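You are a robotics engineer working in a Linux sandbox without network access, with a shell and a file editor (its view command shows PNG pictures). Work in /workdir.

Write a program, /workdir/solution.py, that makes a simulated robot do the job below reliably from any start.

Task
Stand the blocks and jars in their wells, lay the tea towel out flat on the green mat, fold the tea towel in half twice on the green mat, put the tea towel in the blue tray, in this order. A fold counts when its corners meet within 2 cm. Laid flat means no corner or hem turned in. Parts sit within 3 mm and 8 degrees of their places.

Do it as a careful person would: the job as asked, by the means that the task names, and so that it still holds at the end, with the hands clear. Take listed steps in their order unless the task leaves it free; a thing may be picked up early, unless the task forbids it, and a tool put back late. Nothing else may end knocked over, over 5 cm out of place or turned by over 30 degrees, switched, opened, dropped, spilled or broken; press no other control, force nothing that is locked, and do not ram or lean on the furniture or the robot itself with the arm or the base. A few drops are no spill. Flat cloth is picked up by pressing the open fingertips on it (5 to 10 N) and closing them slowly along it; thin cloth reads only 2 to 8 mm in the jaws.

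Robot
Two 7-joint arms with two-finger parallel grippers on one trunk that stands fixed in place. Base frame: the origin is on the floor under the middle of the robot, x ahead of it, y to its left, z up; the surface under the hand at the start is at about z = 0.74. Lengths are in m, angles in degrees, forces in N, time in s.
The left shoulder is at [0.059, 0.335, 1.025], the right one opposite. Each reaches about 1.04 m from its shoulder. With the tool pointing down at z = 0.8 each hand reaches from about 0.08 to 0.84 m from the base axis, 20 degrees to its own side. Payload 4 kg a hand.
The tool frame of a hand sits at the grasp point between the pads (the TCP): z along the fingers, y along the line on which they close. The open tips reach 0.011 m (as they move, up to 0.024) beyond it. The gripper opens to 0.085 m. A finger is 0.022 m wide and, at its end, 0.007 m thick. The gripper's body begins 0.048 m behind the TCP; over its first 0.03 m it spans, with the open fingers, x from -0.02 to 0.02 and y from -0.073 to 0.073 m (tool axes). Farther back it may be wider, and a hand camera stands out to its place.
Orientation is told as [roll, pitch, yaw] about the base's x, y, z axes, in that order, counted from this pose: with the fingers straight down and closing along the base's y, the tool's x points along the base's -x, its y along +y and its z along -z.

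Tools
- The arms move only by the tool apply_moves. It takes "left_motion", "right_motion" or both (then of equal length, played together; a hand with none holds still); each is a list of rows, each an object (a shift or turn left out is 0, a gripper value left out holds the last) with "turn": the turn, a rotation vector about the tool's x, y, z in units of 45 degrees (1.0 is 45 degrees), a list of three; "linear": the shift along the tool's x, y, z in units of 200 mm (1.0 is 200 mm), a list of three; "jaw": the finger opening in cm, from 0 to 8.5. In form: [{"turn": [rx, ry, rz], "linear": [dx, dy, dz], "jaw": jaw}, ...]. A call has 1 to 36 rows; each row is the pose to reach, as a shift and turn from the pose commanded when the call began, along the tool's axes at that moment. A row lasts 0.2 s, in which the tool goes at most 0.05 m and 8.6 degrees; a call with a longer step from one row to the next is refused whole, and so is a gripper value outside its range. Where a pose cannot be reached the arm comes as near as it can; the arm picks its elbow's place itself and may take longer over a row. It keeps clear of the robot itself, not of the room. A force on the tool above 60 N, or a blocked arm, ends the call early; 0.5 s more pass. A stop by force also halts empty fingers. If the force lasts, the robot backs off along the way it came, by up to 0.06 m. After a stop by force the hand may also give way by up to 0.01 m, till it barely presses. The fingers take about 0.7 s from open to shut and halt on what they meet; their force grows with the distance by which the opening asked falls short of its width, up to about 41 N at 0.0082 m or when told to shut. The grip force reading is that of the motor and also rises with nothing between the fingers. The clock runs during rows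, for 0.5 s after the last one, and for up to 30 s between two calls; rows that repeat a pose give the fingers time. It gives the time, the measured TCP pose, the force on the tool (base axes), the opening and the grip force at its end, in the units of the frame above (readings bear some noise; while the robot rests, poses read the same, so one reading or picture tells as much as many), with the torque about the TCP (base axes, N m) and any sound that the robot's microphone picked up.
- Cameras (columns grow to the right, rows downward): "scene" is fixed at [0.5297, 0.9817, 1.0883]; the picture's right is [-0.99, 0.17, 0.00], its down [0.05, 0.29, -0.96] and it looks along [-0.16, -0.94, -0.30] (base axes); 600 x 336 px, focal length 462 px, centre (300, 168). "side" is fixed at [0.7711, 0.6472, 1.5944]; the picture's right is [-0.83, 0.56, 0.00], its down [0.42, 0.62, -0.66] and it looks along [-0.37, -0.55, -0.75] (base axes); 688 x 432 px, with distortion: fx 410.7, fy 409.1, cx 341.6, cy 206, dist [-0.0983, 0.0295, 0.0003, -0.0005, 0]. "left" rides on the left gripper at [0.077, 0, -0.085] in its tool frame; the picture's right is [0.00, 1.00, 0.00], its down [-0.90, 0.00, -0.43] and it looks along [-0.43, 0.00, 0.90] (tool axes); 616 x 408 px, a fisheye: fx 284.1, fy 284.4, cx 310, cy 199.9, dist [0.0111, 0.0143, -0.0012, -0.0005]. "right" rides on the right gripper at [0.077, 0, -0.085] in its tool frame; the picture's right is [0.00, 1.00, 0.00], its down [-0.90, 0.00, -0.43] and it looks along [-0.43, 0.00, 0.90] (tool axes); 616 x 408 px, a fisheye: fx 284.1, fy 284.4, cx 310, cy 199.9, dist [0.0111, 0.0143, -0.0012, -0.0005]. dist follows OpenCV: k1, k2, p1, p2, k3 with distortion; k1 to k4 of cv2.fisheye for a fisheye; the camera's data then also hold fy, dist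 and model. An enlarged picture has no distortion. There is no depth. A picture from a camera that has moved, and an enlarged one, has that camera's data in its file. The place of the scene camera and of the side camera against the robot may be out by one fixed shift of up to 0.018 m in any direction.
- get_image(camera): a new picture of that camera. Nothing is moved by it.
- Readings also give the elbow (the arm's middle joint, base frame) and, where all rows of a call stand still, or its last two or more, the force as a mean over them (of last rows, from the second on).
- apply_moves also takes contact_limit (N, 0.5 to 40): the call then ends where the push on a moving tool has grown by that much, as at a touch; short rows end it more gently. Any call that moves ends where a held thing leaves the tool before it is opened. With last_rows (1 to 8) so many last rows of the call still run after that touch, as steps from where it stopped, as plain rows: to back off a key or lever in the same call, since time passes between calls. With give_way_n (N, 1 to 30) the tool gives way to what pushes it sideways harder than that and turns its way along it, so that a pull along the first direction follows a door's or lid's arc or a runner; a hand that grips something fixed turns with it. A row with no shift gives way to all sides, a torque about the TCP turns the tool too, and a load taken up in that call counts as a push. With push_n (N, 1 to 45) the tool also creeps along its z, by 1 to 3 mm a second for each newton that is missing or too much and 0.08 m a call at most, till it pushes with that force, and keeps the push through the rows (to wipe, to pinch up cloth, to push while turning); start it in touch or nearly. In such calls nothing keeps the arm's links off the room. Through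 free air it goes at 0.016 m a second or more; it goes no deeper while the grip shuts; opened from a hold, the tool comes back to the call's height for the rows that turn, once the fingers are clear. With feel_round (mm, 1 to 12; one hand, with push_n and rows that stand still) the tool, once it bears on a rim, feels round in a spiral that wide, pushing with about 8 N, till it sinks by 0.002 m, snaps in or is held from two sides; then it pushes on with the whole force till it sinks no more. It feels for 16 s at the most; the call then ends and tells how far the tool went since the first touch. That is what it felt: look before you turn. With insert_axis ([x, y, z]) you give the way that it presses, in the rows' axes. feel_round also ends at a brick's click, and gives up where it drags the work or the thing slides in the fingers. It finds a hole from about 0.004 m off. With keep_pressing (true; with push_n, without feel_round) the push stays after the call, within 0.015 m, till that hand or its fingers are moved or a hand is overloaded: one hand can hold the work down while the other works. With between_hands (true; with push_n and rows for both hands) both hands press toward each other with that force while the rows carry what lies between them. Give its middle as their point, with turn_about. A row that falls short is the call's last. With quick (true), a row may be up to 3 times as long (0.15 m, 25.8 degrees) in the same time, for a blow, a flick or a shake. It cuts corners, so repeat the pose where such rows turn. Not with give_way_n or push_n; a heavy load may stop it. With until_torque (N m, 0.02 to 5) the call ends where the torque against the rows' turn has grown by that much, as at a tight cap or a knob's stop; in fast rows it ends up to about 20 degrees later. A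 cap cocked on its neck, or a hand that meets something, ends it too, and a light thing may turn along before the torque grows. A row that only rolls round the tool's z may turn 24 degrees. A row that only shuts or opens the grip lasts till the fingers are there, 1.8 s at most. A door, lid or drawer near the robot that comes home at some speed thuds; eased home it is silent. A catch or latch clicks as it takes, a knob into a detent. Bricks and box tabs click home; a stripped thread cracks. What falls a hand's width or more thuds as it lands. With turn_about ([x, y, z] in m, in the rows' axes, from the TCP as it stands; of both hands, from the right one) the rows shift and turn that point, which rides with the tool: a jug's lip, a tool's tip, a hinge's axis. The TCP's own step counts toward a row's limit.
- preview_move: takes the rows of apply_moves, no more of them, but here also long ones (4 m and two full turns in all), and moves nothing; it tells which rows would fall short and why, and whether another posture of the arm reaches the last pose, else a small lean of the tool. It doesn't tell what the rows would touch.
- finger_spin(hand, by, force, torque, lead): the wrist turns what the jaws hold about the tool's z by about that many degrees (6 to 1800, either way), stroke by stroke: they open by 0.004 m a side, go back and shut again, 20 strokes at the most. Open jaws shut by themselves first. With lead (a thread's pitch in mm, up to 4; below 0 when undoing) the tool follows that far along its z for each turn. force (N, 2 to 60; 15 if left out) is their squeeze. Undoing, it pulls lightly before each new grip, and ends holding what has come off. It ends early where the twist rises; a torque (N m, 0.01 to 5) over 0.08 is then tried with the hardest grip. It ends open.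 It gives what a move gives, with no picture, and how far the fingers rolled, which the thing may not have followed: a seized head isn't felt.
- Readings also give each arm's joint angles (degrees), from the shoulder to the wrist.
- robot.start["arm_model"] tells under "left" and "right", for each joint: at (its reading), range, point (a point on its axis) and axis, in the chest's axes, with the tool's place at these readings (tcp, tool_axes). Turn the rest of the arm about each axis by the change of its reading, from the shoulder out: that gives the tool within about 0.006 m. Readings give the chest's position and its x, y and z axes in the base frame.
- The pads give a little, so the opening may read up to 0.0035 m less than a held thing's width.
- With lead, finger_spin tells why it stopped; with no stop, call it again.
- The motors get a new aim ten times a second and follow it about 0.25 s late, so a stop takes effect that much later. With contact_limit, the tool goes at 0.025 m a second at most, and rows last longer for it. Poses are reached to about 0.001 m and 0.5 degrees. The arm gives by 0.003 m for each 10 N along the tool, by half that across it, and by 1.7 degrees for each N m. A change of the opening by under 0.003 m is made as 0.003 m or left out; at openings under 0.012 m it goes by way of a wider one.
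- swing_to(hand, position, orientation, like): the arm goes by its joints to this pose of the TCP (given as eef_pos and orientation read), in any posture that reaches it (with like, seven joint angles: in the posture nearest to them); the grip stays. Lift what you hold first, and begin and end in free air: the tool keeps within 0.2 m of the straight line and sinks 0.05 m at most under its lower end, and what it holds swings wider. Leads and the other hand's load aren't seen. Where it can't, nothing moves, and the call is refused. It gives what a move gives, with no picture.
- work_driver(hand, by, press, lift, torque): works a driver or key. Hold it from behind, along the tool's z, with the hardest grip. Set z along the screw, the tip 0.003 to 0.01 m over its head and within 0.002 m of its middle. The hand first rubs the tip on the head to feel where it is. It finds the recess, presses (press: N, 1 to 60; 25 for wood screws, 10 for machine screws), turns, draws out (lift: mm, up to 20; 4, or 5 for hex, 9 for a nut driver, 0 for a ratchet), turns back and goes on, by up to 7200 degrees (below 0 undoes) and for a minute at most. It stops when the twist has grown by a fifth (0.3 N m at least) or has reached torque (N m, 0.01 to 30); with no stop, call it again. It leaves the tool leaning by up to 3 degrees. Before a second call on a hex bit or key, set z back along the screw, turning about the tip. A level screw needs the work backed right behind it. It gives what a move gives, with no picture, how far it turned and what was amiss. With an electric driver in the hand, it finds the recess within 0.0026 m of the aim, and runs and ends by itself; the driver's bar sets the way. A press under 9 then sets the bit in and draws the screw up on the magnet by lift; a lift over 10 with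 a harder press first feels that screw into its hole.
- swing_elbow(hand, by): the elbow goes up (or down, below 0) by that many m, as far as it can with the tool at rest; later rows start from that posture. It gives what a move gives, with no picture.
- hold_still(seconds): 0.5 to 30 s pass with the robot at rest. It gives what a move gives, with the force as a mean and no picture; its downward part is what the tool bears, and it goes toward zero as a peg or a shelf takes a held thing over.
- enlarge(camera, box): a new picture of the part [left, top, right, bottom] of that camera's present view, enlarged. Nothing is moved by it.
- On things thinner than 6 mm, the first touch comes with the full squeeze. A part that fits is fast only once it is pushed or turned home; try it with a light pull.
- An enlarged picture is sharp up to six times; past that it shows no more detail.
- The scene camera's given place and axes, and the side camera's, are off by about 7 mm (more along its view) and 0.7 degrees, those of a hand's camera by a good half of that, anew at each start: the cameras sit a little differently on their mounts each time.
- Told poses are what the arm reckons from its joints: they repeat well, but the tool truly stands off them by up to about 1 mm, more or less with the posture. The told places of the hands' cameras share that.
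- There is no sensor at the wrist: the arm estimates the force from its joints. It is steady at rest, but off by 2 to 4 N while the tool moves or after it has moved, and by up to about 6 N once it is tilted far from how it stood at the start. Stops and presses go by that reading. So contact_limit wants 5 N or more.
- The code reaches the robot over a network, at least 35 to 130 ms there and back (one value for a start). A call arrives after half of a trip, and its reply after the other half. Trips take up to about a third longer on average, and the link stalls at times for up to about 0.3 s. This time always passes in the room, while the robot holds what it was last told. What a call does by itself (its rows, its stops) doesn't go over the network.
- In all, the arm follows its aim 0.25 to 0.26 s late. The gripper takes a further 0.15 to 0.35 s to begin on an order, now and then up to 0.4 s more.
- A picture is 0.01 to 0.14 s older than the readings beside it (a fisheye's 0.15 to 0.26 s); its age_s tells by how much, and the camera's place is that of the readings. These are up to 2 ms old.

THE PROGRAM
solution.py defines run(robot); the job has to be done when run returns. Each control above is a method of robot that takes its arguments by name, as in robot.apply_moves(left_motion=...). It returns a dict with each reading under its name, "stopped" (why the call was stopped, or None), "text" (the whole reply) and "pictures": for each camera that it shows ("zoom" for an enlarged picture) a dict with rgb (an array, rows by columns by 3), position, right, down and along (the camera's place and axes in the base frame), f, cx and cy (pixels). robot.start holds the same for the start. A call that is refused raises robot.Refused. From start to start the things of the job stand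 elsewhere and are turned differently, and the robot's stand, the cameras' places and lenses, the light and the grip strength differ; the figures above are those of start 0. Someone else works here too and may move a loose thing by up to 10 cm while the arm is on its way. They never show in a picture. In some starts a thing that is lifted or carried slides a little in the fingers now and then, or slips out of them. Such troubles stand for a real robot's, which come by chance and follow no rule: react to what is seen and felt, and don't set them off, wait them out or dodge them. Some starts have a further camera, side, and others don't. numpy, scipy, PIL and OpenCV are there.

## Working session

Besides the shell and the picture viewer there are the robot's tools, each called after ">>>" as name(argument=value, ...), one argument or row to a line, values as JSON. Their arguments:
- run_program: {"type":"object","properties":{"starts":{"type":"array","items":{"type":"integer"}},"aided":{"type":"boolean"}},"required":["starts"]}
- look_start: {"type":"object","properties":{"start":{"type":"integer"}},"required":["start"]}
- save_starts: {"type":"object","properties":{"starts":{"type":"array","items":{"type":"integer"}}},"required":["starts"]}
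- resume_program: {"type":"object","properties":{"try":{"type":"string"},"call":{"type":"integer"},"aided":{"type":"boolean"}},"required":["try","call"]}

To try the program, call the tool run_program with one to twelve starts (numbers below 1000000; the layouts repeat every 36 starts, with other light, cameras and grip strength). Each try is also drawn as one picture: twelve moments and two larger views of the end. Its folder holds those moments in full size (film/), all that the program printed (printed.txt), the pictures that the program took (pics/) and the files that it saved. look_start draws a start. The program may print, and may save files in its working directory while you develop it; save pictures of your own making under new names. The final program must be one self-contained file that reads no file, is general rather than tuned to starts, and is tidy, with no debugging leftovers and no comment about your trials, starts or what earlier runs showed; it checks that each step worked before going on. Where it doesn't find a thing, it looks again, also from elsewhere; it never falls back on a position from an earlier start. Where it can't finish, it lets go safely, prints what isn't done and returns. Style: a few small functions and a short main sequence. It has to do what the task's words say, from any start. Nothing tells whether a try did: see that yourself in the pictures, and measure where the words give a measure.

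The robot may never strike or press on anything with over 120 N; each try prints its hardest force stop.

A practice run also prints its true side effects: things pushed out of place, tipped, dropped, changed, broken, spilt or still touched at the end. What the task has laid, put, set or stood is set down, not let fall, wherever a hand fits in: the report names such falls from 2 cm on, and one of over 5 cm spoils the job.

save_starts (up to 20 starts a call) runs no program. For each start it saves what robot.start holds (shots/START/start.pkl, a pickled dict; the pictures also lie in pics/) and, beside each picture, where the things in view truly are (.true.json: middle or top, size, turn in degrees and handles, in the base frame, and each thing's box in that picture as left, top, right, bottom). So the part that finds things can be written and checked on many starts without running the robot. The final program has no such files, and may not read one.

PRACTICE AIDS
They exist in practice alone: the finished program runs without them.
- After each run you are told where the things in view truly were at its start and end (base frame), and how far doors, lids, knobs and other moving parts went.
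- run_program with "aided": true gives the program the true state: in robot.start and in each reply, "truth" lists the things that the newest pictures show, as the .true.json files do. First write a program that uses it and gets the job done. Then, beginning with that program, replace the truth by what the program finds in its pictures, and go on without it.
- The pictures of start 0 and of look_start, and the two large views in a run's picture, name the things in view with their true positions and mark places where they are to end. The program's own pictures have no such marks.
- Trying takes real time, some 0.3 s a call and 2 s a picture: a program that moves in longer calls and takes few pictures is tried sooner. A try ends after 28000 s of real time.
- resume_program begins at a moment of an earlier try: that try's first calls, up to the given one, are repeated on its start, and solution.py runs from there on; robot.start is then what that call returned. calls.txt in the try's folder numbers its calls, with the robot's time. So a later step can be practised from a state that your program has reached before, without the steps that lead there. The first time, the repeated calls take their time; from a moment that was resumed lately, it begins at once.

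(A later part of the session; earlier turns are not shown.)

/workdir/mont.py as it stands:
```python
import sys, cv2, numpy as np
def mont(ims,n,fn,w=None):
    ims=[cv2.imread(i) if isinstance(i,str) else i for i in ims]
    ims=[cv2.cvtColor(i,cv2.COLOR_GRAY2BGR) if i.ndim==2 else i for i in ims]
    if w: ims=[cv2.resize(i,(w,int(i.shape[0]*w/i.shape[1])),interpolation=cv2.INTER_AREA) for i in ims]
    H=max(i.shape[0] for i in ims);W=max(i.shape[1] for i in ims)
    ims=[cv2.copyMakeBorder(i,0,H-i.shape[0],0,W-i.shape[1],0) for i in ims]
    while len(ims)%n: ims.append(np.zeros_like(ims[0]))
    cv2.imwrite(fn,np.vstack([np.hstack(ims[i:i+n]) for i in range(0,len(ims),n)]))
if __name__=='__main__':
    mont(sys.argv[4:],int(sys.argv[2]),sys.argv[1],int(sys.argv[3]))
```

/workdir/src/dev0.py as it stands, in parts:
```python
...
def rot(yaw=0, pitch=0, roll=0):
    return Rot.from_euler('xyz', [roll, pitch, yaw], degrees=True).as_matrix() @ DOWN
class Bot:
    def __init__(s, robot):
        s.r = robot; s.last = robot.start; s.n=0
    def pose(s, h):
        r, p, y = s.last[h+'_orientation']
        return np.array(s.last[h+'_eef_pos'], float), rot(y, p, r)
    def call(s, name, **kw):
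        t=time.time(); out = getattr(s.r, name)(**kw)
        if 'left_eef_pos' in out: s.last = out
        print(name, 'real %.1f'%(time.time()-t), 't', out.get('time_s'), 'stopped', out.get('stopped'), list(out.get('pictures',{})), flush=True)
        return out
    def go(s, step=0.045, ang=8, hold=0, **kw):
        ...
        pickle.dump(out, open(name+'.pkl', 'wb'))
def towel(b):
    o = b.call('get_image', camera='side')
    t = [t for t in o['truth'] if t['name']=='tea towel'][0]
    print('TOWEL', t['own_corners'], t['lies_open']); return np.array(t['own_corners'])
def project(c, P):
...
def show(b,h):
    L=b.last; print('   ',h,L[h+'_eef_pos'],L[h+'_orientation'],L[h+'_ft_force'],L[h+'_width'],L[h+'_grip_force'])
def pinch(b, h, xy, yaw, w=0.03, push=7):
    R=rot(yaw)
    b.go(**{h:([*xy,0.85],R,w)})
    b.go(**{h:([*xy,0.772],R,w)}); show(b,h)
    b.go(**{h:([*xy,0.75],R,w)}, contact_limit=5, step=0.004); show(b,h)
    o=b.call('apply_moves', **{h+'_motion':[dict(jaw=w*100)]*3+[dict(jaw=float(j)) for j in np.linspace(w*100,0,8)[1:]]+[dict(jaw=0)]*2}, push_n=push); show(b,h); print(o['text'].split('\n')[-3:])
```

>>> run_program(
  starts=[0,3,5,9],
  aided=true,
)

```text
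start 0: the program ran to its end; ended at 17 s after 16 calls; force stops 0; side effects: tea towel is still touched; picture: runs/005_start0/film.png
truly, at the start (base frame, m): round printing block middle [0.477, 0.361, 0.769], turned 76.0 degrees; square printing block middle [0.401, 0.518, 0.769], turned 77.0 degrees; oblong printing block middle [0.473, 0.445, 0.769], turned -82.0 degrees; three-sided printing block middle [0.382, 0.391, 0.769], turned -40.0 degrees; six-sided printing block middle [0.463, 0.507, 0.769], turned -78.0 degrees; ink jar middle [0.418, 0.445, 0.77], turned -90.0 degrees; ink jar middle [0.371, 0.456, 0.77], turned -80.0 degrees; tea towel middle [0.538, 0.082, 0.761], its own corners [[0.566, -0.049, 0.741], [0.603, 0.098, 0.741], [0.464, 0.17, 0.741], [0.493, 0.039, 0.741]], 24% lying open; green mat top [0.503, 0.07, 0.74], turned -90.0 degrees; linen tray top [0.437, -0.334, 0.744], turned -88.0 degrees; printing set board middle [0.513, 0.445, 0.748], turned -90.0 degrees; printing block holder middle [0.598, 0.445, 0.758], turned -90.0 degrees
truly, at the end (base frame, m): round printing block middle [0.477, 0.361, 0.769], turned 76.0 degrees; square printing block middle [0.401, 0.518, 0.769], turned 77.0 degrees; oblong printing block middle [0.473, 0.445, 0.769], turned -82.0 degrees; three-sided printing block middle [0.382, 0.391, 0.769], turned -40.0 degrees; six-sided printing block middle [0.463, 0.507, 0.769], turned -78.0 degrees; ink jar middle [0.418, 0.445, 0.77], turned -90.0 degrees; ink jar middle [0.371, 0.456, 0.77], turned -80.0 degrees; tea towel middle [0.491, 0.024, 0.919], its own corners [[0.506, -0.013, 1.144], [0.514, -0.05, 0.76], [0.452, 0.129, 0.741], [0.465, -0.033, 0.904]], 13% lying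 open; green mat top [0.503, 0.07, 0.74], turned -90.0 degrees; linen tray top [0.437, -0.334, 0.744], turned -88.0 degrees; printing set board middle [0.513, 0.445, 0.748], turned -90.0 degrees; printing block holder middle [0.598, 0.445, 0.758], turned -90.0 degrees
get_image real 1.2 t None stopped None ['side']
TOWEL [[0.566, -0.049, 0.741], [0.603, 0.098, 0.741], [0.464, 0.17, 0.741], [0.493, 0.039, 0.741]] 0.24
apply_moves real 2.1 t 2.5 stopped None []
apply_moves real 1.8 t 3.7 stopped None []
    right [0.5876, -0.022, 0.772] [0.0, 0.0, -40.0] [-0.7, 1.1, 0.7] 0.0605 0.1
apply_moves real 4.4 t 5.3 stopped stopped in row 5 (right hand): the force on the tool changed by as much as was asked; the commanded pose now lies on the row's line, as far along as the tool got []
    right [0.5884, -0.0214, 0.7619] [0.1, 0.0, -40.0] [-1.0, 1.1, 2.8] 0.0605 0.1
apply_moves real 17.7 t 10.6 stopped None []
    right [0.5889, -0.0206, 0.7664] [0.1, 0.0, -39.9] [-2.5, 0.9, 8.1] 0.0025 41.1
["right joints allow a turn about the tool's z of: [320.0, -90.0]", 'chest position: [-0.0002, -0.0, 1.0248]', 'chest axes: [[1.0, 0.0, 0.0002], [0.0, 1.0, 0.0], [-0.0002, 0.0, 1.0]]']
enlarge real 2.3 t None stopped None ['zoom']
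apply_moves real 4.1 t 11.8 stopped None []
    right [0.5879, -0.0218, 0.811] [-0.3, 0.0, -39.9] [-1.3, -0.3, 0.3] 0.0025 41.0
enlarge real 1.1 t None stopped None ['zoom']
enlarge real 1.8 t None stopped None ['zoom']
get_image real 1.4 t None stopped None ['side']
TOWEL [[0.591, -0.037, 0.773], [0.603, 0.098, 0.741], [0.464, 0.17, 0.741], [0.494, 0.038, 0.742]] 0.24
apply_moves real 8.0 t 14.3 stopped None []
    right [0.4997, -0.0004, 1.0008] [-0.2, -0.1, -40.0] [-1.1, 1.7, -1.2] 0.0025 40.5
get_image real 1.6 t None stopped None ['side']
TOWEL [[0.506, -0.013, 0.959], [0.603, 0.093, 0.741], [0.464, 0.17, 0.741], [0.476, 0.003, 0.741]] 0.23
get_image real 1.0 t None stopped None ['scene']
apply_moves real 8.1 t 17.0 stopped None []
    right [0.4993, -0.0016, 1.1855] [0.2, -0.2, -39.9] [-0.7, 1.1, 0.5] 0.0025 40.7
get_image real 1.7 t None stopped None ['side']
TOWEL [[0.506, -0.013, 1.144], [0.524, -0.057, 0.762], [0.452, 0.129, 0.741], [0.481, -0.018, 0.904]] 0.13
get_image real 1.0 t None stopped None ['scene']

start 3: the program ran to its end; ended at 18 s after 16 calls; force stops 0; side effects: tea towel is still touched; picture: runs/005_start3/film.png
truly, at the start (base frame, m): round printing block middle [0.373, 0.353, 0.769], turned 171.0 degrees; square printing block middle [0.318, 0.538, 0.769], turned -166.0 degrees; oblong printing block middle [0.373, 0.445, 0.769], turned -82.0 degrees; three-sided printing block middle [0.282, 0.391, 0.769], turned -40.0 degrees; six-sided printing block middle [0.386, 0.538, 0.769], turned -64.0 degrees; ink jar middle [0.318, 0.445, 0.77], turned -90.0 degrees; ink jar middle [0.265, 0.445, 0.77], turned -90.0 degrees; tea towel middle [0.449, 0.057, 0.759], its own corners [[0.467, -0.078, 0.741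], [0.512, 0.065, 0.741], [0.387, 0.152, 0.741], [0.38, -0.001, 0.743]], 26% lying open; green mat top [0.403, 0.07, 0.74], turned -90.0 degrees; linen tray top [0.343, -0.331, 0.744], turned -87.0 degrees; printing set board middle [0.413, 0.445, 0.748], turned -90.0 degrees; printing block holder middle [0.498, 0.445, 0.758], turned -90.0 degrees; blue tray middle [0.343, -0.331, 0.755], turned -87.0 degrees
truly, at the end (base frame, m): round printing block middle [0.373, 0.353, 0.769], turned 171.0 degrees; square printing block middle [0.318, 0.538, 0.769], turned -166.0 degrees; oblong printing block middle [0.373, 0.445, 0.769], turned -82.0 degrees; three-sided printing block middle [0.282, 0.391, 0.769], turned -40.0 degrees; six-sided printing block middle [0.386, 0.538, 0.769], turned -64.0 degrees; ink jar middle [0.318, 0.445, 0.77], turned -90.0 degrees; ink jar middle [0.265, 0.445, 0.77], turned -90.0 degrees; tea towel middle [0.482, 0.03, 0.92], its own corners [[0.502, -0.007, 1.144], [0.525, -0.041, 0.762], [0.399, 0.139, 0.741], [0.469, -0.021, 0.906]], 14% lying open; green mat top [0.403, 0.07, 0.74], turned -90.0 degrees; linen tray top [0.343, -0.331, 0.744], turned -87.0 degrees; printing set board middle [0.413, 0.445, 0.748], turned -90.0 degrees; printing block holder middle [0.498, 0.445, 0.758], turned -90.0 degrees
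get_image real 1.3 t None stopped None ['side']
TOWEL [[0.467, -0.078, 0.741], [0.512, 0.065, 0.741], [0.387, 0.152, 0.741], [0.38, -0.001, 0.743]] 0.26
apply_moves real 1.8 t 2.4 stopped None []
apply_moves real 1.3 t 3.4 stopped None []
    right [0.4893, -0.0512, 0.7725] [-0.3, 0.0, -40.0] [-0.9, 0.3, -0.5] 0.0605 0.2
apply_moves real 4.2 t 5.1 stopped stopped in row 5 (right hand): the force on the tool changed by as much as was asked; the commanded pose now lies on the row's line, as far along as the tool got []
    right [0.4887, -0.051, 0.7613] [0.2, 0.3, -39.9] [-0.7, 0.8, 2.3] 0.0605 0.1
apply_moves real 19.7 t 11.1 stopped None []
    right [0.4895, -0.0497, 0.7662] [0.5, 0.1, -39.8] [-1.0, 1.1, 6.5] 0.0025 30.2
["right joints allow a turn about the tool's z of: [330.0, -120.0]", 'chest position: [-0.0001, 0.0001, 1.0249]', 'chest axes: [[1.0, 0.0, 0.0001], [0.0, 1.0, 0.0], [-0.0001, 0.0, 1.0]]']
enlarge real 2.3 t None stopped None ['zoom']
apply_moves real 5.4 t 13.0 stopped None []
    right [0.4898, -0.0518, 0.8121] [0.2, 0.2, -39.8] [-1.8, 0.3, -1.5] 0.0025 30.1
enlarge real 0.9 t None stopped None ['zoom']
enlarge real 1.6 t None stopped None ['zoom']
get_image real 1.2 t None stopped None ['side']
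TOWEL [[0.492, -0.057, 0.77], [0.512, 0.065, 0.741], [0.387, 0.152, 0.741], [0.38, -0.001, 0.743]] 0.26
apply_moves real 8.5 t 15.3 stopped None []
    right [0.4995, 0.001, 0.9994] [0.1, 0.2, -39.8] [-0.6, 0.8, -0.8] 0.0025 30.0
get_image real 1.4 t None stopped None ['side']
TOWEL [[0.503, -0.005, 0.958], [0.514, 0.06, 0.742], [0.387, 0.151, 0.741], [0.421, -0.009, 0.741]] 0.21
get_image real 1.0 t None stopped None ['scene']
apply_moves real 8.2 t 17.9 stopped None []
    right [0.4993, -0.0007, 1.1856] [0.2, 0.2, -39.8] [-1.9, 0.2, -1.4] 0.0025 30.1
get_image real 1.3 t None stopped None ['side']
TOWEL [[0.502, -0.007, 1.144], [0.5, -0.045, 0.762], [0.399, 0.139, 0.741], [0.474, -0.026, 0.905]] 0.14
get_image real 0.9 t None stopped None ['scene']

start 5: the program ran to its end; ended at 16 s after 16 calls; force stops 0; side effects: tea towel is still touched; picture: runs/005_start5/film.png
truly, at the start (base frame, m): round printing block middle [0.396, 0.359, 0.769], turned -44.0 degrees; square printing block middle [0.299, 0.51, 0.769], turned 18.0 degrees; oblong printing block middle [0.366, 0.459, 0.769], turned 166.0 degrees; three-sided printing block middle [0.299, 0.304, 0.757], turned -6.0 degrees; six-sided printing block middle [0.364, 0.52, 0.769], turned -21.0 degrees; ink jar middle [0.432, 0.5, 0.77], turned -25.0 degrees; ink jar middle [0.315, 0.445, 0.77], turned -90.0 degrees; tea towel middle [0.496, 0.106, 0.759], its own corners [[0.502, -0.041, 0.741], [0.563, 0.095, 0.741], [0.438, 0.203, 0.741], [0.43, 0.088, 0.741]], 25% lying open; green mat top [0.453, 0.07, 0.74], turned -90.0 degrees; linen tray top [0.383, -0.333, 0.744], turned -89.0 degrees; printing block holder middle [0.548, 0.445, 0.758], turned -90.0 degrees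; printing set board middle [0.463, 0.445, 0.748], turned -90.0 degrees
truly, at the end (base frame, m): round printing block middle [0.396, 0.359, 0.769], turned -44.0 degrees; square printing block middle [0.299, 0.51, 0.769], turned 18.0 degrees; oblong printing block middle [0.366, 0.459, 0.769], turned 166.0 degrees; three-sided printing block middle [0.299, 0.304, 0.757], turned -6.0 degrees; six-sided printing block middle [0.364, 0.52, 0.769], turned -21.0 degrees; ink jar middle [0.432, 0.5, 0.77], turned -25.0 degrees; ink jar middle [0.315, 0.445, 0.77], turned -90.0 degrees; tea towel middle [0.485, 0.022, 0.937], its own corners [[0.504, -0.007, 1.164], [0.478, -0.016, 0.778], [0.491, 0.103, 0.741], [0.438, 0.016, 0.923]], 8% lying open; green mat top [0.453, 0.07, 0.74], turned -90.0 degrees; linen tray top [0.383, -0.333, 0.744], turned -89.0 degrees; printing block holder middle [0.548, 0.445, 0.758], turned -90.0 degrees; printing set board middle [0.463, 0.445, 0.748], turned -90.0 degrees
get_image real 1.4 t None stopped None ['side']
TOWEL [[0.502, -0.041, 0.741], [0.563, 0.095, 0.741], [0.438, 0.203, 0.741], [0.43, 0.088, 0.741]] 0.25
apply_moves real 2.0 t 2.3 stopped None []
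apply_moves real 1.9 t 3.4 stopped None []
    right [0.523, -0.0143, 0.7726] [-0.1, -0.2, -40.0] [-1.8, 0.3, 1.4] 0.0604 0.0
apply_moves real 4.7 t 5.2 stopped stopped in row 6 (right hand): the force on the tool changed by as much as was asked; the commanded pose now lies on the row's line, as far along as the tool got []
    right [0.5241, -0.0132, 0.7614] [0.1, -0.2, -39.9] [-2.3, 0.0, 3.1] 0.0604 0.0
apply_moves real 15.8 t 9.6 stopped None []
    right [0.5255, -0.0122, 0.766] [0.4, -0.1, -40.2] [-1.6, 2.0, 6.4] 0.0027 23.1
["right joints allow a turn about the tool's z of: [320.0, -110.0]", 'chest position: [-0.0, 0.0, 1.0248]', 'chest axes: [[1.0, 0.0, 0.0001], [0.0, 1.0, 0.0], [-0.0001, 0.0, 1.0]]']
enlarge real 2.0 t None stopped None ['zoom']
apply_moves real 4.6 t 10.8 stopped None []
    right [0.5244, -0.0135, 0.8106] [-0.1, 0.0, -40.3] [-1.9, -0.1, -1.7] 0.0027 22.3
enlarge real 1.4 t None stopped None ['zoom']
enlarge real 1.7 t None stopped None ['zoom']
get_image real 1.3 t None stopped None ['side']
TOWEL [[0.529, -0.018, 0.785], [0.563, 0.091, 0.741], [0.439, 0.203, 0.741], [0.431, 0.088, 0.741]] 0.26
apply_moves real 9.2 t 13.2 stopped None []
    right [0.4991, -0.0007, 1.0002] [-0.1, 0.0, -40.2] [-0.5, 1.6, -1.3] 0.0027 22.5
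get_image real 1.4 t None stopped None ['side']
TOWEL [[0.504, -0.006, 0.975], [0.554, 0.065, 0.742], [0.437, 0.205, 0.741], [0.465, 0.008, 0.741]] 0.2
get_image real 1.4 t None stopped None ['scene']
apply_moves real 7.4 t 15.8 stopped None []
    right [0.4988, -0.0021, 1.1893] [0.7, 0.0, -40.2] [0.3, 1.9, 0.1] 0.0027 22.4
get_image real 1.6 t None stopped None ['side']
TOWEL [[0.504, -0.007, 1.164], [0.451, -0.026, 0.779], [0.491, 0.104, 0.741], [0.443, 0.02, 0.923]] 0.08
get_image real 1.0 t None stopped None ['scene']

start 9: the program ran to its end; ended at 21 s after 16 calls; force stops 0; side effects: tea towel is still touched; picture: runs/005_start9/film.png
truly, at the start (base frame, m): round printing block middle [0.367, 0.415, 0.769], turned -134.0 degrees; square printing block middle [0.257, 0.543, 0.769], turned 34.0 degrees; oblong printing block middle [0.373, 0.495, 0.769], turned -82.0 degrees; three-sided printing block middle [0.246, 0.429, 0.769], turned -151.0 degrees; six-sided printing block middle [0.368, 0.584, 0.769], turned -163.0 degrees; ink jar middle [0.318, 0.495, 0.77], turned -90.0 degrees; ink jar middle [0.309, 0.589, 0.77], turned -3.0 degrees; tea towel middle [0.448, 0.142, 0.758], its own corners [[0.452, -0.008, 0.741], [0.509, 0.159, 0.741], [0.403, 0.249, 0.741], [0.387, 0.127, 0.743]], 27% lying open; green mat top [0.403, 0.12, 0.74], turned -90.0 degrees; linen tray top [0.344, -0.227, 0.744], turned -91.0 degrees; printing set board middle [0.413, 0.495, 0.748], turned -90.0 degrees; printing block holder middle [0.498, 0.495, 0.758], turned -90.0 degrees; blue tray middle [0.344, -0.227, 0.755], turned -91.0 degrees
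truly, at the end (base frame, m): round printing block middle [0.367, 0.415, 0.769], turned -134.0 degrees; square printing block middle [0.257, 0.543, 0.769], turned 34.0 degrees; oblong printing block middle [0.373, 0.495, 0.769], turned -82.0 degrees; three-sided printing block middle [0.246, 0.429, 0.769], turned -151.0 degrees; six-sided printing block middle [0.368, 0.584, 0.769], turned -163.0 degrees; ink jar middle [0.318, 0.495, 0.77], turned -90.0 degrees; ink jar middle [0.309, 0.589, 0.77], turned -3.0 degrees; tea towel middle [0.481, 0.019, 0.922], its own corners [[0.505, -0.011, 1.144], [0.525, -0.039, 0.758], [0.474, 0.131, 0.741], [0.495, -0.013, 0.912]], 12% lying open; green mat top [0.403, 0.12, 0.74], turned -90.0 degrees; linen tray top [0.344, -0.227, 0.744], turned -91.0 degrees; printing set board middle [0.413, 0.495, 0.748], turned -90.0 degrees; printing block holder middle [0.498, 0.495, 0.758], turned -90.0 degrees
get_image real 1.3 t None stopped None ['side']
TOWEL [[0.452, -0.008, 0.741], [0.509, 0.159, 0.741], [0.403, 0.249, 0.741], [0.387, 0.127, 0.743]] 0.27
apply_moves real 1.9 t 2.0 stopped None []
apply_moves real 2.0 t 3.0 stopped None []
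    right [0.4743, 0.0183, 0.7712] [0.0, 0.0, -39.9] [-3.1, -2.5, -0.3] 0.0604 0.2
apply_moves real 5.4 t 4.7 stopped stopped in row 5 (right hand): the force on the tool changed by as much as was asked; the commanded pose now lies on the row's line, as far along as the tool got []
    right [0.4739, 0.0188, 0.7616] [0.2, 0.1, -39.9] [-2.3, -1.4, 0.4] 0.0604 0.7
apply_moves real 26.6 t 13.8 stopped None []
    right [0.4746, 0.0199, 0.7663] [0.3, 0.1, -40.0] [0.1, -0.8, 7.1] 0.0024 10.5
["right joints allow a turn about the tool's z of: [320.0, -120.0]", 'chest position: [-0.0001, 0.0, 1.0247]', 'chest axes: [[1.0, 0.0, 0.0001], [0.0, 1.0, 0.0], [-0.0001, 0.0, 1.0]]']
enlarge real 2.5 t None stopped None ['zoom']
apply_moves real 4.2 t 15.1 stopped None []
    right [0.4736, 0.0187, 0.813] [0.0, 0.1, -40.0] [-0.4, -1.9, -1.8] 0.0024 10.7
enlarge real 1.1 t None stopped None ['zoom']
enlarge real 1.9 t None stopped None ['zoom']
get_image real 1.5 t None stopped None ['side']
TOWEL [[0.479, 0.007, 0.773], [0.511, 0.158, 0.741], [0.403, 0.25, 0.741], [0.387, 0.127, 0.743]] 0.27
apply_moves real 7.9 t 17.6 stopped None []
    right [0.5, 0.0005, 1.0003] [0.1, 0.1, -40.0] [-1.5, 0.1, -1.6] 0.0024 10.9
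get_image real 1.6 t None stopped None ['side']
TOWEL [[0.505, -0.011, 0.96], [0.52, 0.137, 0.741], [0.403, 0.251, 0.741], [0.448, 0.053, 0.742]] 0.24
get_image real 1.3 t None stopped None ['scene']
apply_moves real 9.7 t 20.2 stopped None []
    right [0.499, 0.0005, 1.1842] [0.2, 0.0, -40.1] [-1.7, -1.2, 0.6] 0.0024 11.2
get_image real 1.4 t None stopped None ['side']
TOWEL [[0.505, -0.011, 1.144], [0.517, -0.047, 0.757], [0.474, 0.131, 0.741], [0.493, -0.019, 0.912]] 0.12
get_image real 1.0 t None stopped None ['scene']
```

```bash
cd /workdir; ls runs; for R in runs/00[5-8]*; do grep -E "right|TOWEL" $R/printed.txt | grep -v real| cut -c1-150; done; python3 mont.py v/m.png 7 300 $(for R in runs/00[5-8]*; do ls $R/pics/*.png | tail -n +6 | sed 4d; done)
```

```text
003_start0
004_start0
005_start0
005_start3
005_start5
005_start9
TOWEL [[0.566, -0.049, 0.741], [0.603, 0.098, 0.741], [0.464, 0.17, 0.741], [0.493, 0.039, 0.741]] 0.24
    right [0.5876, -0.022, 0.772] [0.0, 0.0, -40.0] [-0.7, 1.1, 0.7] 0.0605 0.1
    right [0.5884, -0.0214, 0.7619] [0.1, 0.0, -40.0] [-1.0, 1.1, 2.8] 0.0605 0.1
    right [0.5889, -0.0206, 0.7664] [0.1, 0.0, -39.9] [-2.5, 0.9, 8.1] 0.0025 41.1
["right joints allow a turn about the tool's z of: [320.0, -90.0]", 'chest position: [-0.0002, -0.0, 1.0248]', 'chest axes: [[1.0, 0.0, 0.0002], [0.0,
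    right [0.5879, -0.0218, 0.811] [-0.3, 0.0, -39.9] [-1.3, -0.3, 0.3] 0.0025 41.0
TOWEL [[0.591, -0.037, 0.773], [0.603, 0.098, 0.741], [0.464, 0.17, 0.741], [0.494, 0.038, 0.742]] 0.24
    right [0.4997, -0.0004, 1.0008] [-0.2, -0.1, -40.0] [-1.1, 1.7, -1.2] 0.0025 40.5
TOWEL [[0.506, -0.013, 0.959], [0.603, 0.093, 0.741], [0.464, 0.17, 0.741], [0.476, 0.003, 0.741]] 0.23
    right [0.4993, -0.0016, 1.1855] [0.2, -0.2, -39.9] [-0.7, 1.1, 0.5] 0.0025 40.7
TOWEL [[0.506, -0.013, 1.144], [0.524, -0.057, 0.762], [0.452, 0.129, 0.741], [0.481, -0.018, 0.904]] 0.13
TOWEL [[0.467, -0.078, 0.741], [0.512, 0.065, 0.741], [0.387, 0.152, 0.741], [0.38, -0.001, 0.743]] 0.26
    right [0.4893, -0.0512, 0.7725] [-0.3, 0.0, -40.0] [-0.9, 0.3, -0.5] 0.0605 0.2
    right [0.4887, -0.051, 0.7613] [0.2, 0.3, -39.9] [-0.7, 0.8, 2.3] 0.0605 0.1
    right [0.4895, -0.0497, 0.7662] [0.5, 0.1, -39.8] [-1.0, 1.1, 6.5] 0.0025 30.2
["right joints allow a turn about the tool's z of: [330.0, -120.0]", 'chest position: [-0.0001, 0.0001, 1.0249]', 'chest axes: [[1.0, 0.0, 0.0001], [0
    right [0.4898, -0.0518, 0.8121] [0.2, 0.2, -39.8] [-1.8, 0.3, -1.5] 0.0025 30.1
TOWEL [[0.492, -0.057, 0.77], [0.512, 0.065, 0.741], [0.387, 0.152, 0.741], [0.38, -0.001, 0.743]] 0.26
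    right [0.4995, 0.001, 0.9994] [0.1, 0.2, -39.8] [-0.6, 0.8, -0.8] 0.0025 30.0
TOWEL [[0.503, -0.005, 0.958], [0.514, 0.06, 0.742], [0.387, 0.151, 0.741], [0.421, -0.009, 0.741]] 0.21
    right [0.4993, -0.0007, 1.1856] [0.2, 0.2, -39.8] [-1.9, 0.2, -1.4] 0.0025 30.1
TOWEL [[0.502, -0.007, 1.144], [0.5, -0.045, 0.762], [0.399, 0.139, 0.741], [0.474, -0.026, 0.905]] 0.14
TOWEL [[0.502, -0.041, 0.741], [0.563, 0.095, 0.741], [0.438, 0.203, 0.741], [0.43, 0.088, 0.741]] 0.25
    right [0.523, -0.0143, 0.7726] [-0.1, -0.2, -40.0] [-1.8, 0.3, 1.4] 0.0604 0.0
    right [0.5241, -0.0132, 0.7614] [0.1, -0.2, -39.9] [-2.3, 0.0, 3.1] 0.0604 0.0
    right [0.5255, -0.0122, 0.766] [0.4, -0.1, -40.2] [-1.6, 2.0, 6.4] 0.0027 23.1
["right joints allow a turn about the tool's z of: [320.0, -110.0]", 'chest position: [-0.0, 0.0, 1.0248]', 'chest axes: [[1.0, 0.0, 0.0001], [0.0, 1.
    right [0.5244, -0.0135, 0.8106] [-0.1, 0.0, -40.3] [-1.9, -0.1, -1.7] 0.0027 22.3
TOWEL [[0.529, -0.018, 0.785], [0.563, 0.091, 0.741], [0.439, 0.203, 0.741], [0.431, 0.088, 0.741]] 0.26
    right [0.4991, -0.0007, 1.0002] [-0.1, 0.0, -40.2] [-0.5, 1.6, -1.3] 0.0027 22.5
TOWEL [[0.504, -0.006, 0.975], [0.554, 0.065, 0.742], [0.437, 0.205, 0.741], [0.465, 0.008, 0.741]] 0.2
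    right [0.4988, -0.0021, 1.1893] [0.7, 0.0, -40.2] [0.3, 1.9, 0.1] 0.0027 22.4
TOWEL [[0.504, -0.007, 1.164], [0.451, -0.026, 0.779], [0.491, 0.104, 0.741], [0.443, 0.02, 0.923]] 0.08
TOWEL [[0.452, -0.008, 0.741], [0.509, 0.159, 0.741], [0.403, 0.249, 0.741], [0.387, 0.127, 0.743]] 0.27
    right [0.4743, 0.0183, 0.7712] [0.0, 0.0, -39.9] [-3.1, -2.5, -0.3] 0.0604 0.2
    right [0.4739, 0.0188, 0.7616] [0.2, 0.1, -39.9] [-2.3, -1.4, 0.4] 0.0604 0.7
    right [0.4746, 0.0199, 0.7663] [0.3, 0.1, -40.0] [0.1, -0.8, 7.1] 0.0024 10.5
["right joints allow a turn about the tool's z of: [320.0, -120.0]", 'chest position: [-0.0001, 0.0, 1.0247]', 'chest axes: [[1.0, 0.0, 0.0001], [0.0,
    right [0.4736, 0.0187, 0.813] [0.0, 0.1, -40.0] [-0.4, -1.9, -1.8] 0.0024 10.7
TOWEL [[0.479, 0.007, 0.773], [0.511, 0.158, 0.741], [0.403, 0.25, 0.741], [0.387, 0.127, 0.743]] 0.27
    right [0.5, 0.0005, 1.0003] [0.1, 0.1, -40.0] [-1.5, 0.1, -1.6] 0.0024 10.9
TOWEL [[0.505, -0.011, 0.96], [0.52, 0.137, 0.741], [0.403, 0.251, 0.741], [0.448, 0.053, 0.742]] 0.24
    right [0.499, 0.0005, 1.1842] [0.2, 0.0, -40.1] [-1.7, -1.2, 0.6] 0.0024 11.2
TOWEL [[0.505, -0.011, 1.144], [0.517, -0.047, 0.757], [0.474, 0.131, 0.741], [0.493, -0.019, 0.912]] 0.12
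```

```bash
cd /workdir; python3 mont.py v/m.png 4 500 $(for R in runs/005_start0 runs/005_start5; do ls $R/pics/*.png | tail -n +6 ; done)
```

```text
(no output)
```

View /workdir/v/m.png

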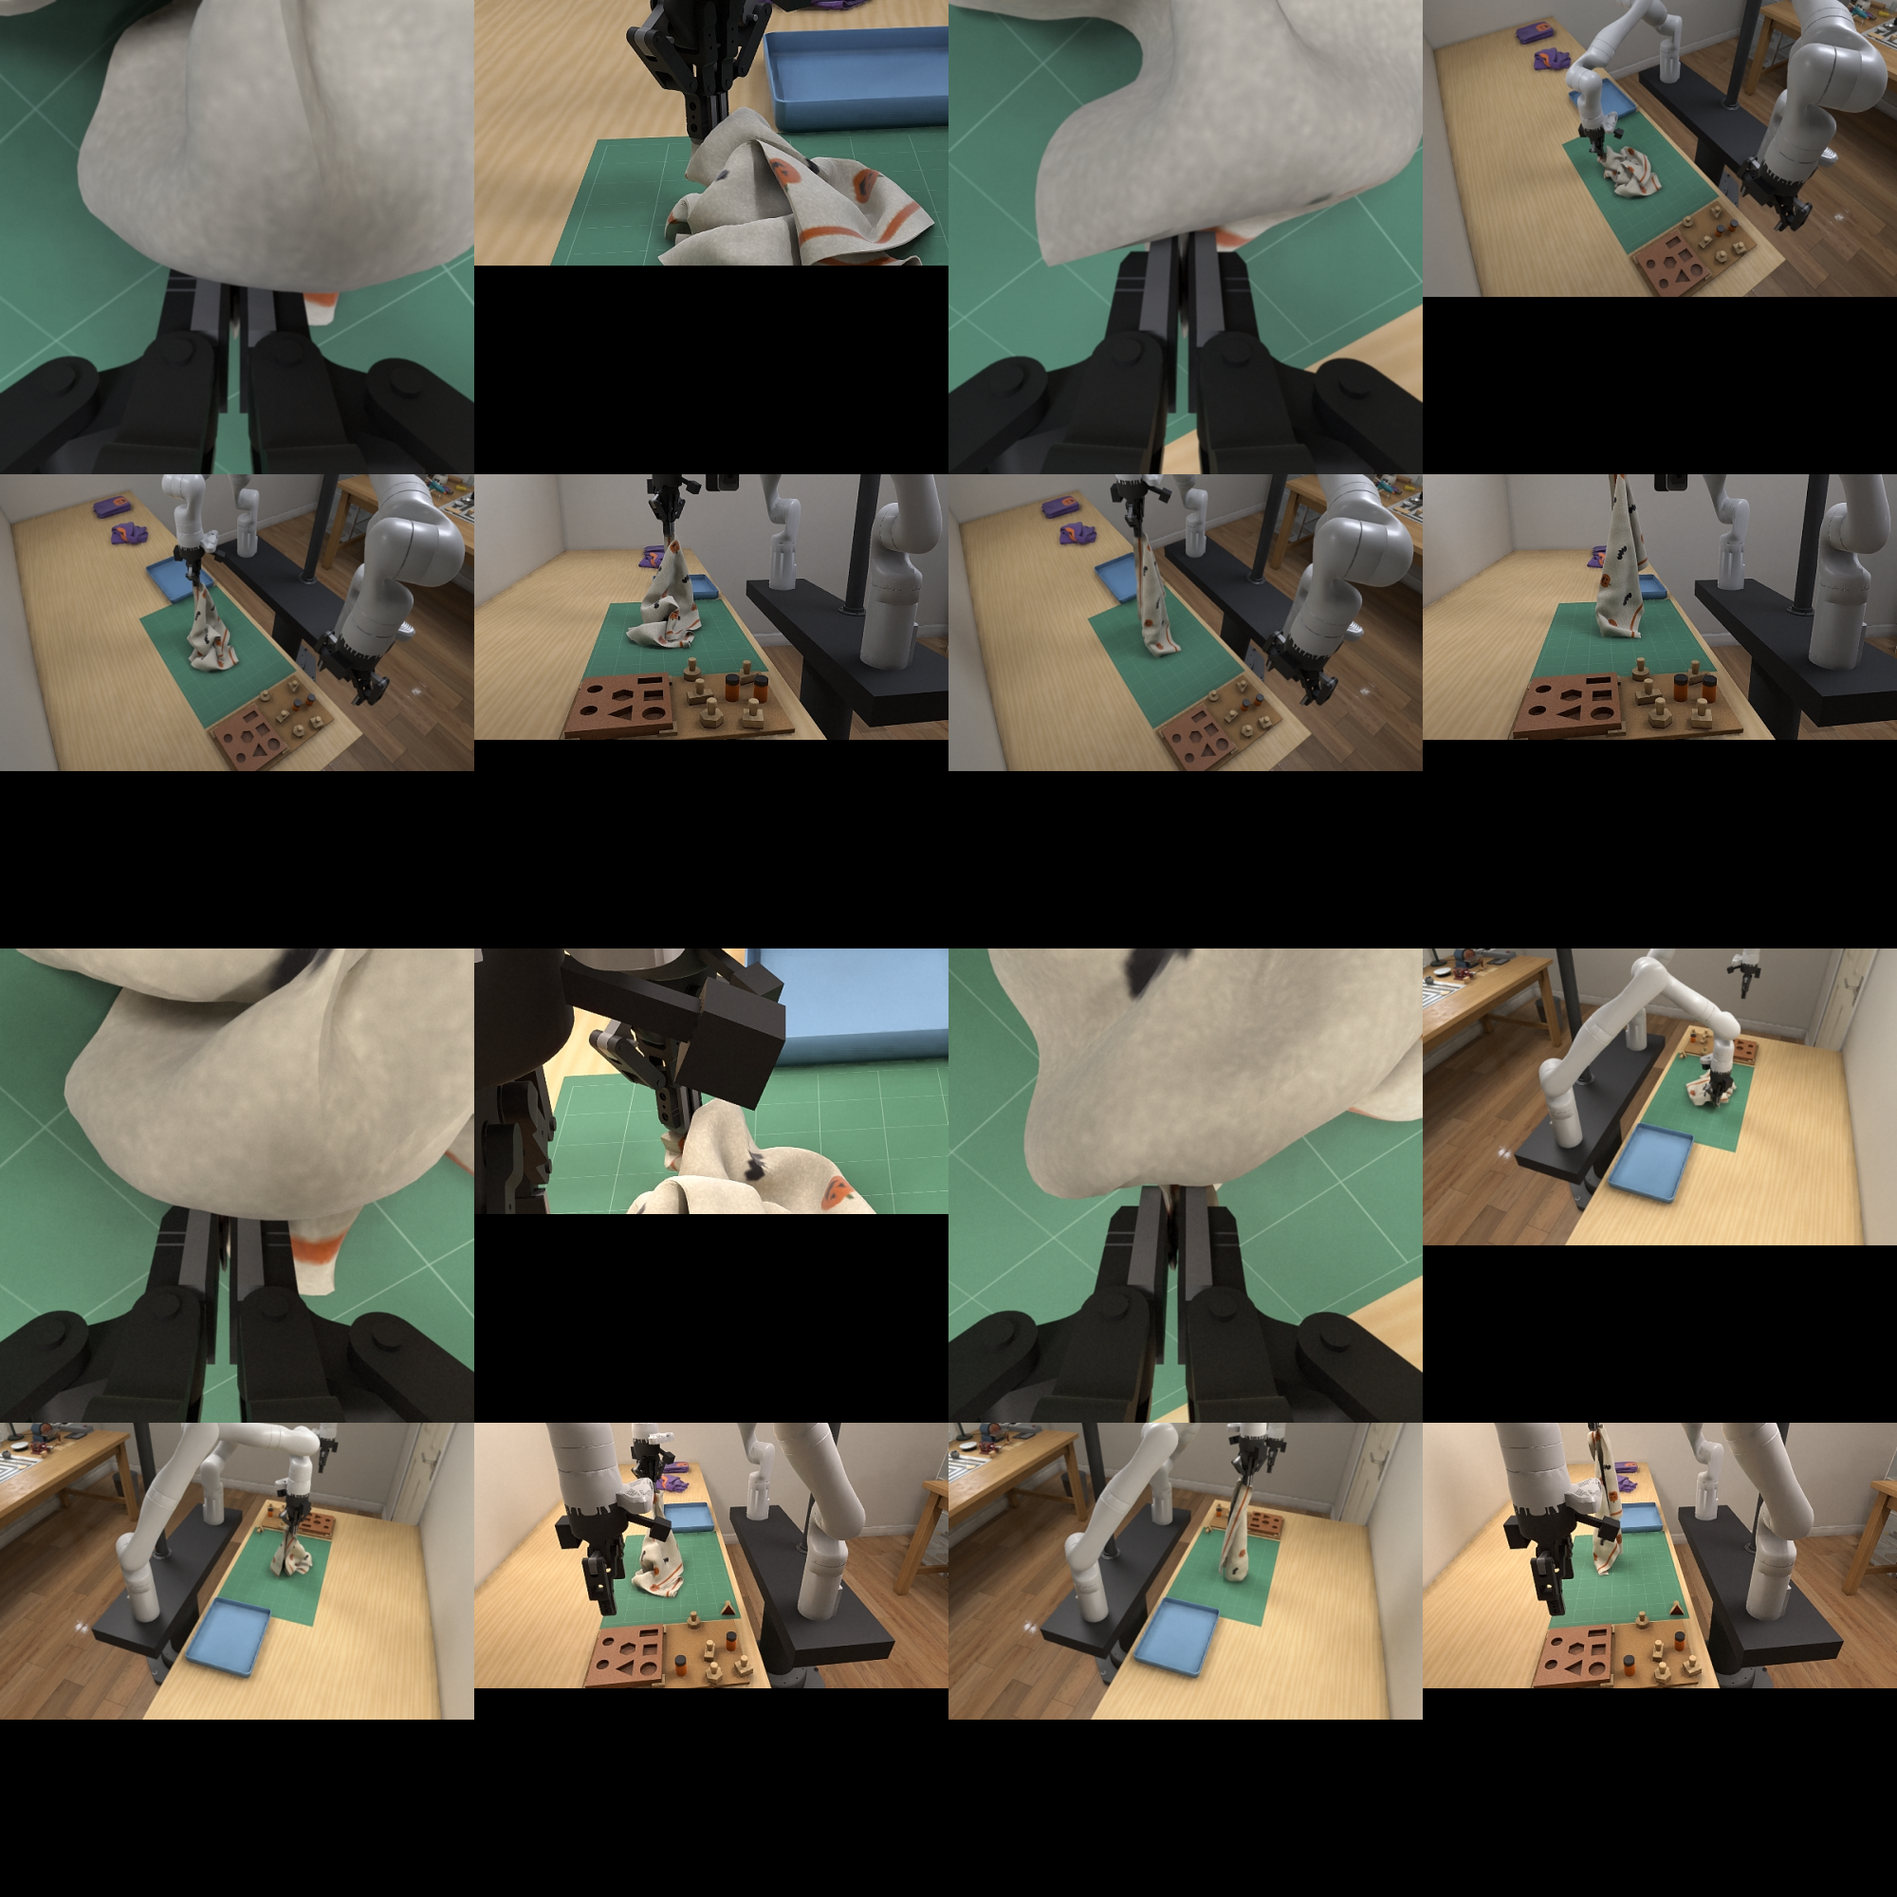

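```bash
cd /workdir; python3 - <<'E'
s=open('src/dev0.py').read()
s=s.replace("print(name, 'real %.1f'%(time.time()-t), 't', out.get('time_s'), 'stopped', out.get('stopped'), list(out.get('pictures',{})), flush=True)",
"s.n+=1; log(s.n, name, 'real %.1f'%(time.time()-t), 't', out.get('time_s'), 'stopped', out.get('stopped'), [l for l in out['text'].split('\\n') if 'short' in l] if name!='x' else '')")
s=s.replace("class Bot:","def log(*a):\n    with open('log.txt','a') as f: print(*a, file=f)\nclass Bot:")
s=s.replace("print('TOWEL'","log('TOWEL'").replace("print('   ',h","log('   ',h").replace("; print(o['text'].split('\\n')[-3:])","")
s=s.replace("""def towel(b):
    o = b.call('get_image', camera='side')""","""def towel(b, cam='side'):
    o = b.call('get_image', camera=cam)""")
s=s.replace("([*xy,0.772],R,w)","([*xy,0.768],R,w)")
s+='''
def tilt(R, toward, deg):
    d=np.array([toward[0],toward[1],0.]); d/=np.linalg.norm(d)
    return Rot.from_rotvec(np.cross([0,0,-1.],d)*np.radians(deg)).as_matrix()@R
def thing(b,name):
    return [t for t in b.r.start['truth'] if t['name']==name][0]
'''
open('src/dev0.py','w').write(s)
E
cat > src/e1.py <<'E'
def run(robot):
    b = Bot(robot)
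    c = towel(b); mx,my,_=thing(b,'green mat')['top']
    pinch(b,'right',c[0][:2]+[0.016,0.022], -40, w=0.06)
    p,R=b.pose('right')
    Rt=tilt(R,[mx-.06,my+.45],45)
    b.go(right=[(p+[0,0,0.1],R),([mx,my+0.1,1.1],R),([mx,my+0.13,1.32],Rt)],step=0.035); show(b,'right')
    towel(b); b.call('get_image',camera='scene')
    b.go(right=[([mx,my+0.11,1.26],Rt),([mx,my-0.22,1.0],R)],step=0.03); show(b,'right')
    b.go(left=([mx-0.03,my+0.1,0.95],rot(0)))
    c=towel(b,'left'); b.call('get_image',camera='side')
    pinch(b,'left',c[2][:2]+[0.0,-0.03], -90, w=0.06)
    b.call('get_image',camera='left')
    p,Rl=b.pose('left')
    b.go(left=[(p+[0,0,0.1],Rl),([mx+.1,my+0.2,1.08],Rl)],right=[(None,None),([mx+.1,my-0.2,1.08],R)],step=0.03); show(b,'left'); show(b,'right')
    towel(b)
    for d in (0.225,0.235,0.245):
        b.go(left=([mx+.1,my+d,1.08],None),right=([mx+.1,my-d,1.08],None),step=0.01); show(b,'left'); show(b,'right')
    towel(b); b.call('get_image',camera='scene')
    b.go(left=[([mx+.15,my+.235,1.0],None),([mx-.12,my+.235,0.78],None)],right=[([mx+.15,my-.235,1.0],None),([mx-.12,my-.235,0.78],None)],step=0.025); show(b,'left'); show(b,'right')
    towel(b)
    b.go(left=(None,None,0.05),right=(None,None,0.05),hold=3)
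    b.go(left=([mx-.12,my+.3,1.0],None),right=[([mx-.12,my-.235,0.9],None),([mx-.0,my,1.08],rot(0),0.085)])
    towel(b,'right')
E
cat src/dev0.py src/e1.py > solution.py
```

```text
(no output)
```

>>> run_program(
  starts=[0,13,18],
  aided=true,
)

```text
start 0: the program ran to its end; ended at 57 s after 29 calls; force stops 0; side effects: none; picture: runs/006_start0/film.png
truly, at the start (base frame, m): round printing block middle [0.477, 0.361, 0.769], turned 76.0 degrees; square printing block middle [0.401, 0.518, 0.769], turned 77.0 degrees; oblong printing block middle [0.473, 0.445, 0.769], turned -82.0 degrees; three-sided printing block middle [0.382, 0.391, 0.769], turned -40.0 degrees; six-sided printing block middle [0.463, 0.507, 0.769], turned -78.0 degrees; ink jar middle [0.418, 0.445, 0.77], turned -90.0 degrees; ink jar middle [0.371, 0.456, 0.77], turned -80.0 degrees; tea towel middle [0.538, 0.082, 0.761], its own corners [[0.566, -0.049, 0.741], [0.603, 0.098, 0.741], [0.464, 0.17, 0.741], [0.493, 0.039, 0.741]], 24% lying open; green mat top [0.503, 0.07, 0.74], turned -90.0 degrees; linen tray top [0.437, -0.334, 0.744], turned -88.0 degrees; printing set board middle [0.513, 0.445, 0.748], turned -90.0 degrees; printing block holder middle [0.598, 0.445, 0.758], turned -90.0 degrees
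truly, at the end (base frame, m): round printing block middle [0.477, 0.361, 0.769], turned 76.0 degrees; square printing block middle [0.401, 0.518, 0.769], turned 77.0 degrees; oblong printing block middle [0.473, 0.445, 0.769], turned -82.0 degrees; three-sided printing block middle [0.382, 0.391, 0.769], turned -40.0 degrees; six-sided printing block middle [0.463, 0.507, 0.769], turned -78.0 degrees; ink jar middle [0.418, 0.445, 0.77], turned -90.0 degrees; ink jar middle [0.371, 0.456, 0.77], turned -80.0 degrees; tea towel middle [0.457, 0.077, 0.742], its own corners [[0.385, -0.181, 0.741], [0.623, 0.167, 0.741], [0.385, 0.34, 0.741], [0.588, -0.023, 0.744]], 60% lying open; green mat top [0.503, 0.07, 0.74], turned -90.0 degrees; linen tray top [0.437, -0.335, 0.744], turned -88.0 degrees; printing set board middle [0.513, 0.445, 0.748], turned -90.0 degrees; printing block holder middle [0.598, 0.445, 0.758], turned -90.0 degrees

start 13: the program ran to its end; ended at 52 s after 29 calls; force stops 0; side effects: none; picture: runs/006_start13/film.png
truly, at the start (base frame, m): round printing block middle [0.468, 0.435, 0.769], turned -90.0 degrees; square printing block middle [0.378, 0.557, 0.769], turned -70.0 degrees; oblong printing block middle [0.473, 0.495, 0.769], turned -82.0 degrees; three-sided printing block middle [0.358, 0.422, 0.769], turned 108.0 degrees; six-sided printing block middle [0.45, 0.583, 0.769], turned 59.0 degrees; ink jar middle [0.418, 0.495, 0.77], turned -90.0 degrees; ink jar middle [0.365, 0.495, 0.77], turned -90.0 degrees; tea towel middle [0.472, 0.168, 0.759], its own corners [[0.498, 0.027, 0.741], [0.531, 0.187, 0.741], [0.402, 0.264, 0.741], [0.405, 0.152, 0.741]], 26% lying open; green mat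 top [0.503, 0.12, 0.74], turned -90.0 degrees; linen tray top [0.436, -0.293, 0.744], turned -87.0 degrees; printing set board middle [0.513, 0.495, 0.748], turned -90.0 degrees; printing block holder middle [0.598, 0.495, 0.758], turned -90.0 degrees
truly, at the end (base frame, m): round printing block middle [0.468, 0.435, 0.769], turned -90.0 degrees; square printing block middle [0.378, 0.557, 0.769], turned -70.0 degrees; oblong printing block middle [0.473, 0.495, 0.769], turned -82.0 degrees; three-sided printing block middle [0.358, 0.422, 0.769], turned 108.0 degrees; six-sided printing block middle [0.45, 0.583, 0.769], turned 59.0 degrees; ink jar middle [0.418, 0.495, 0.77], turned -90.0 degrees; ink jar middle [0.365, 0.495, 0.77], turned -90.0 degrees; tea towel middle [0.446, 0.14, 0.743], its own corners [[0.379, -0.131, 0.758], [0.63, 0.222, 0.741], [0.384, 0.413, 0.75], [0.585, 0.061, 0.741]], 60% lying open; green mat top [0.503, 0.12, 0.74], turned -90.0 degrees; linen tray top [0.436, -0.293, 0.744], turned -87.0 degrees; printing set board middle [0.513, 0.495, 0.748], turned -90.0 degrees; printing block holder middle [0.598, 0.495, 0.758], turned -90.0 degrees

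start 18: the program ran to its end; ended at 51 s after 29 calls; force stops 0; side effects: none; picture: runs/006_start18/film.png
truly, at the start (base frame, m): round printing block middle [0.488, 0.503, 0.769], turned -69.0 degrees; square printing block middle [0.343, 0.528, 0.769], turned -13.0 degrees; oblong printing block middle [0.473, 0.445, 0.769], turned -82.0 degrees; three-sided printing block middle [0.355, 0.394, 0.769], turned -141.0 degrees; six-sided printing block middle [0.412, 0.525, 0.769], turned 98.0 degrees; ink jar middle [0.418, 0.445, 0.77], turned -90.0 degrees; ink jar middle [0.365, 0.445, 0.77], turned -90.0 degrees; tea towel middle [0.558, 0.137, 0.761], its own corners [[0.6, 0.009, 0.741], [0.614, 0.161, 0.741], [0.466, 0.215, 0.741], [0.486, 0.079, 0.741]], 22% lying open; green mat top [0.503, 0.07, 0.74], turned -90.0 degrees; linen tray top [0.44, -0.357, 0.744], turned -92.0 degrees; printing set board middle [0.513, 0.445, 0.748], turned -90.0 degrees; printing block holder middle [0.598, 0.445, 0.758], turned -90.0 degrees
truly, at the end (base frame, m): round printing block middle [0.488, 0.503, 0.769], turned -69.0 degrees; square printing block middle [0.343, 0.528, 0.769], turned -13.0 degrees; oblong printing block middle [0.473, 0.445, 0.769], turned -82.0 degrees; three-sided printing block middle [0.355, 0.394, 0.769], turned -141.0 degrees; six-sided printing block middle [0.412, 0.525, 0.769], turned 98.0 degrees; ink jar middle [0.418, 0.445, 0.77], turned -90.0 degrees; ink jar middle [0.365, 0.445, 0.77], turned -90.0 degrees; tea towel middle [0.447, 0.067, 0.745], its own corners [[0.36, -0.198, 0.752], [0.598, 0.169, 0.753], [0.372, 0.326, 0.741], [0.604, -0.011, 0.742]], 53% lying open; green mat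 top [0.503, 0.07, 0.74], turned -90.0 degrees; linen tray top [0.44, -0.357, 0.744], turned -92.0 degrees; printing set board middle [0.513, 0.445, 0.748], turned -90.0 degrees; printing block holder middle [0.598, 0.445, 0.758], turned -90.0 degrees
```

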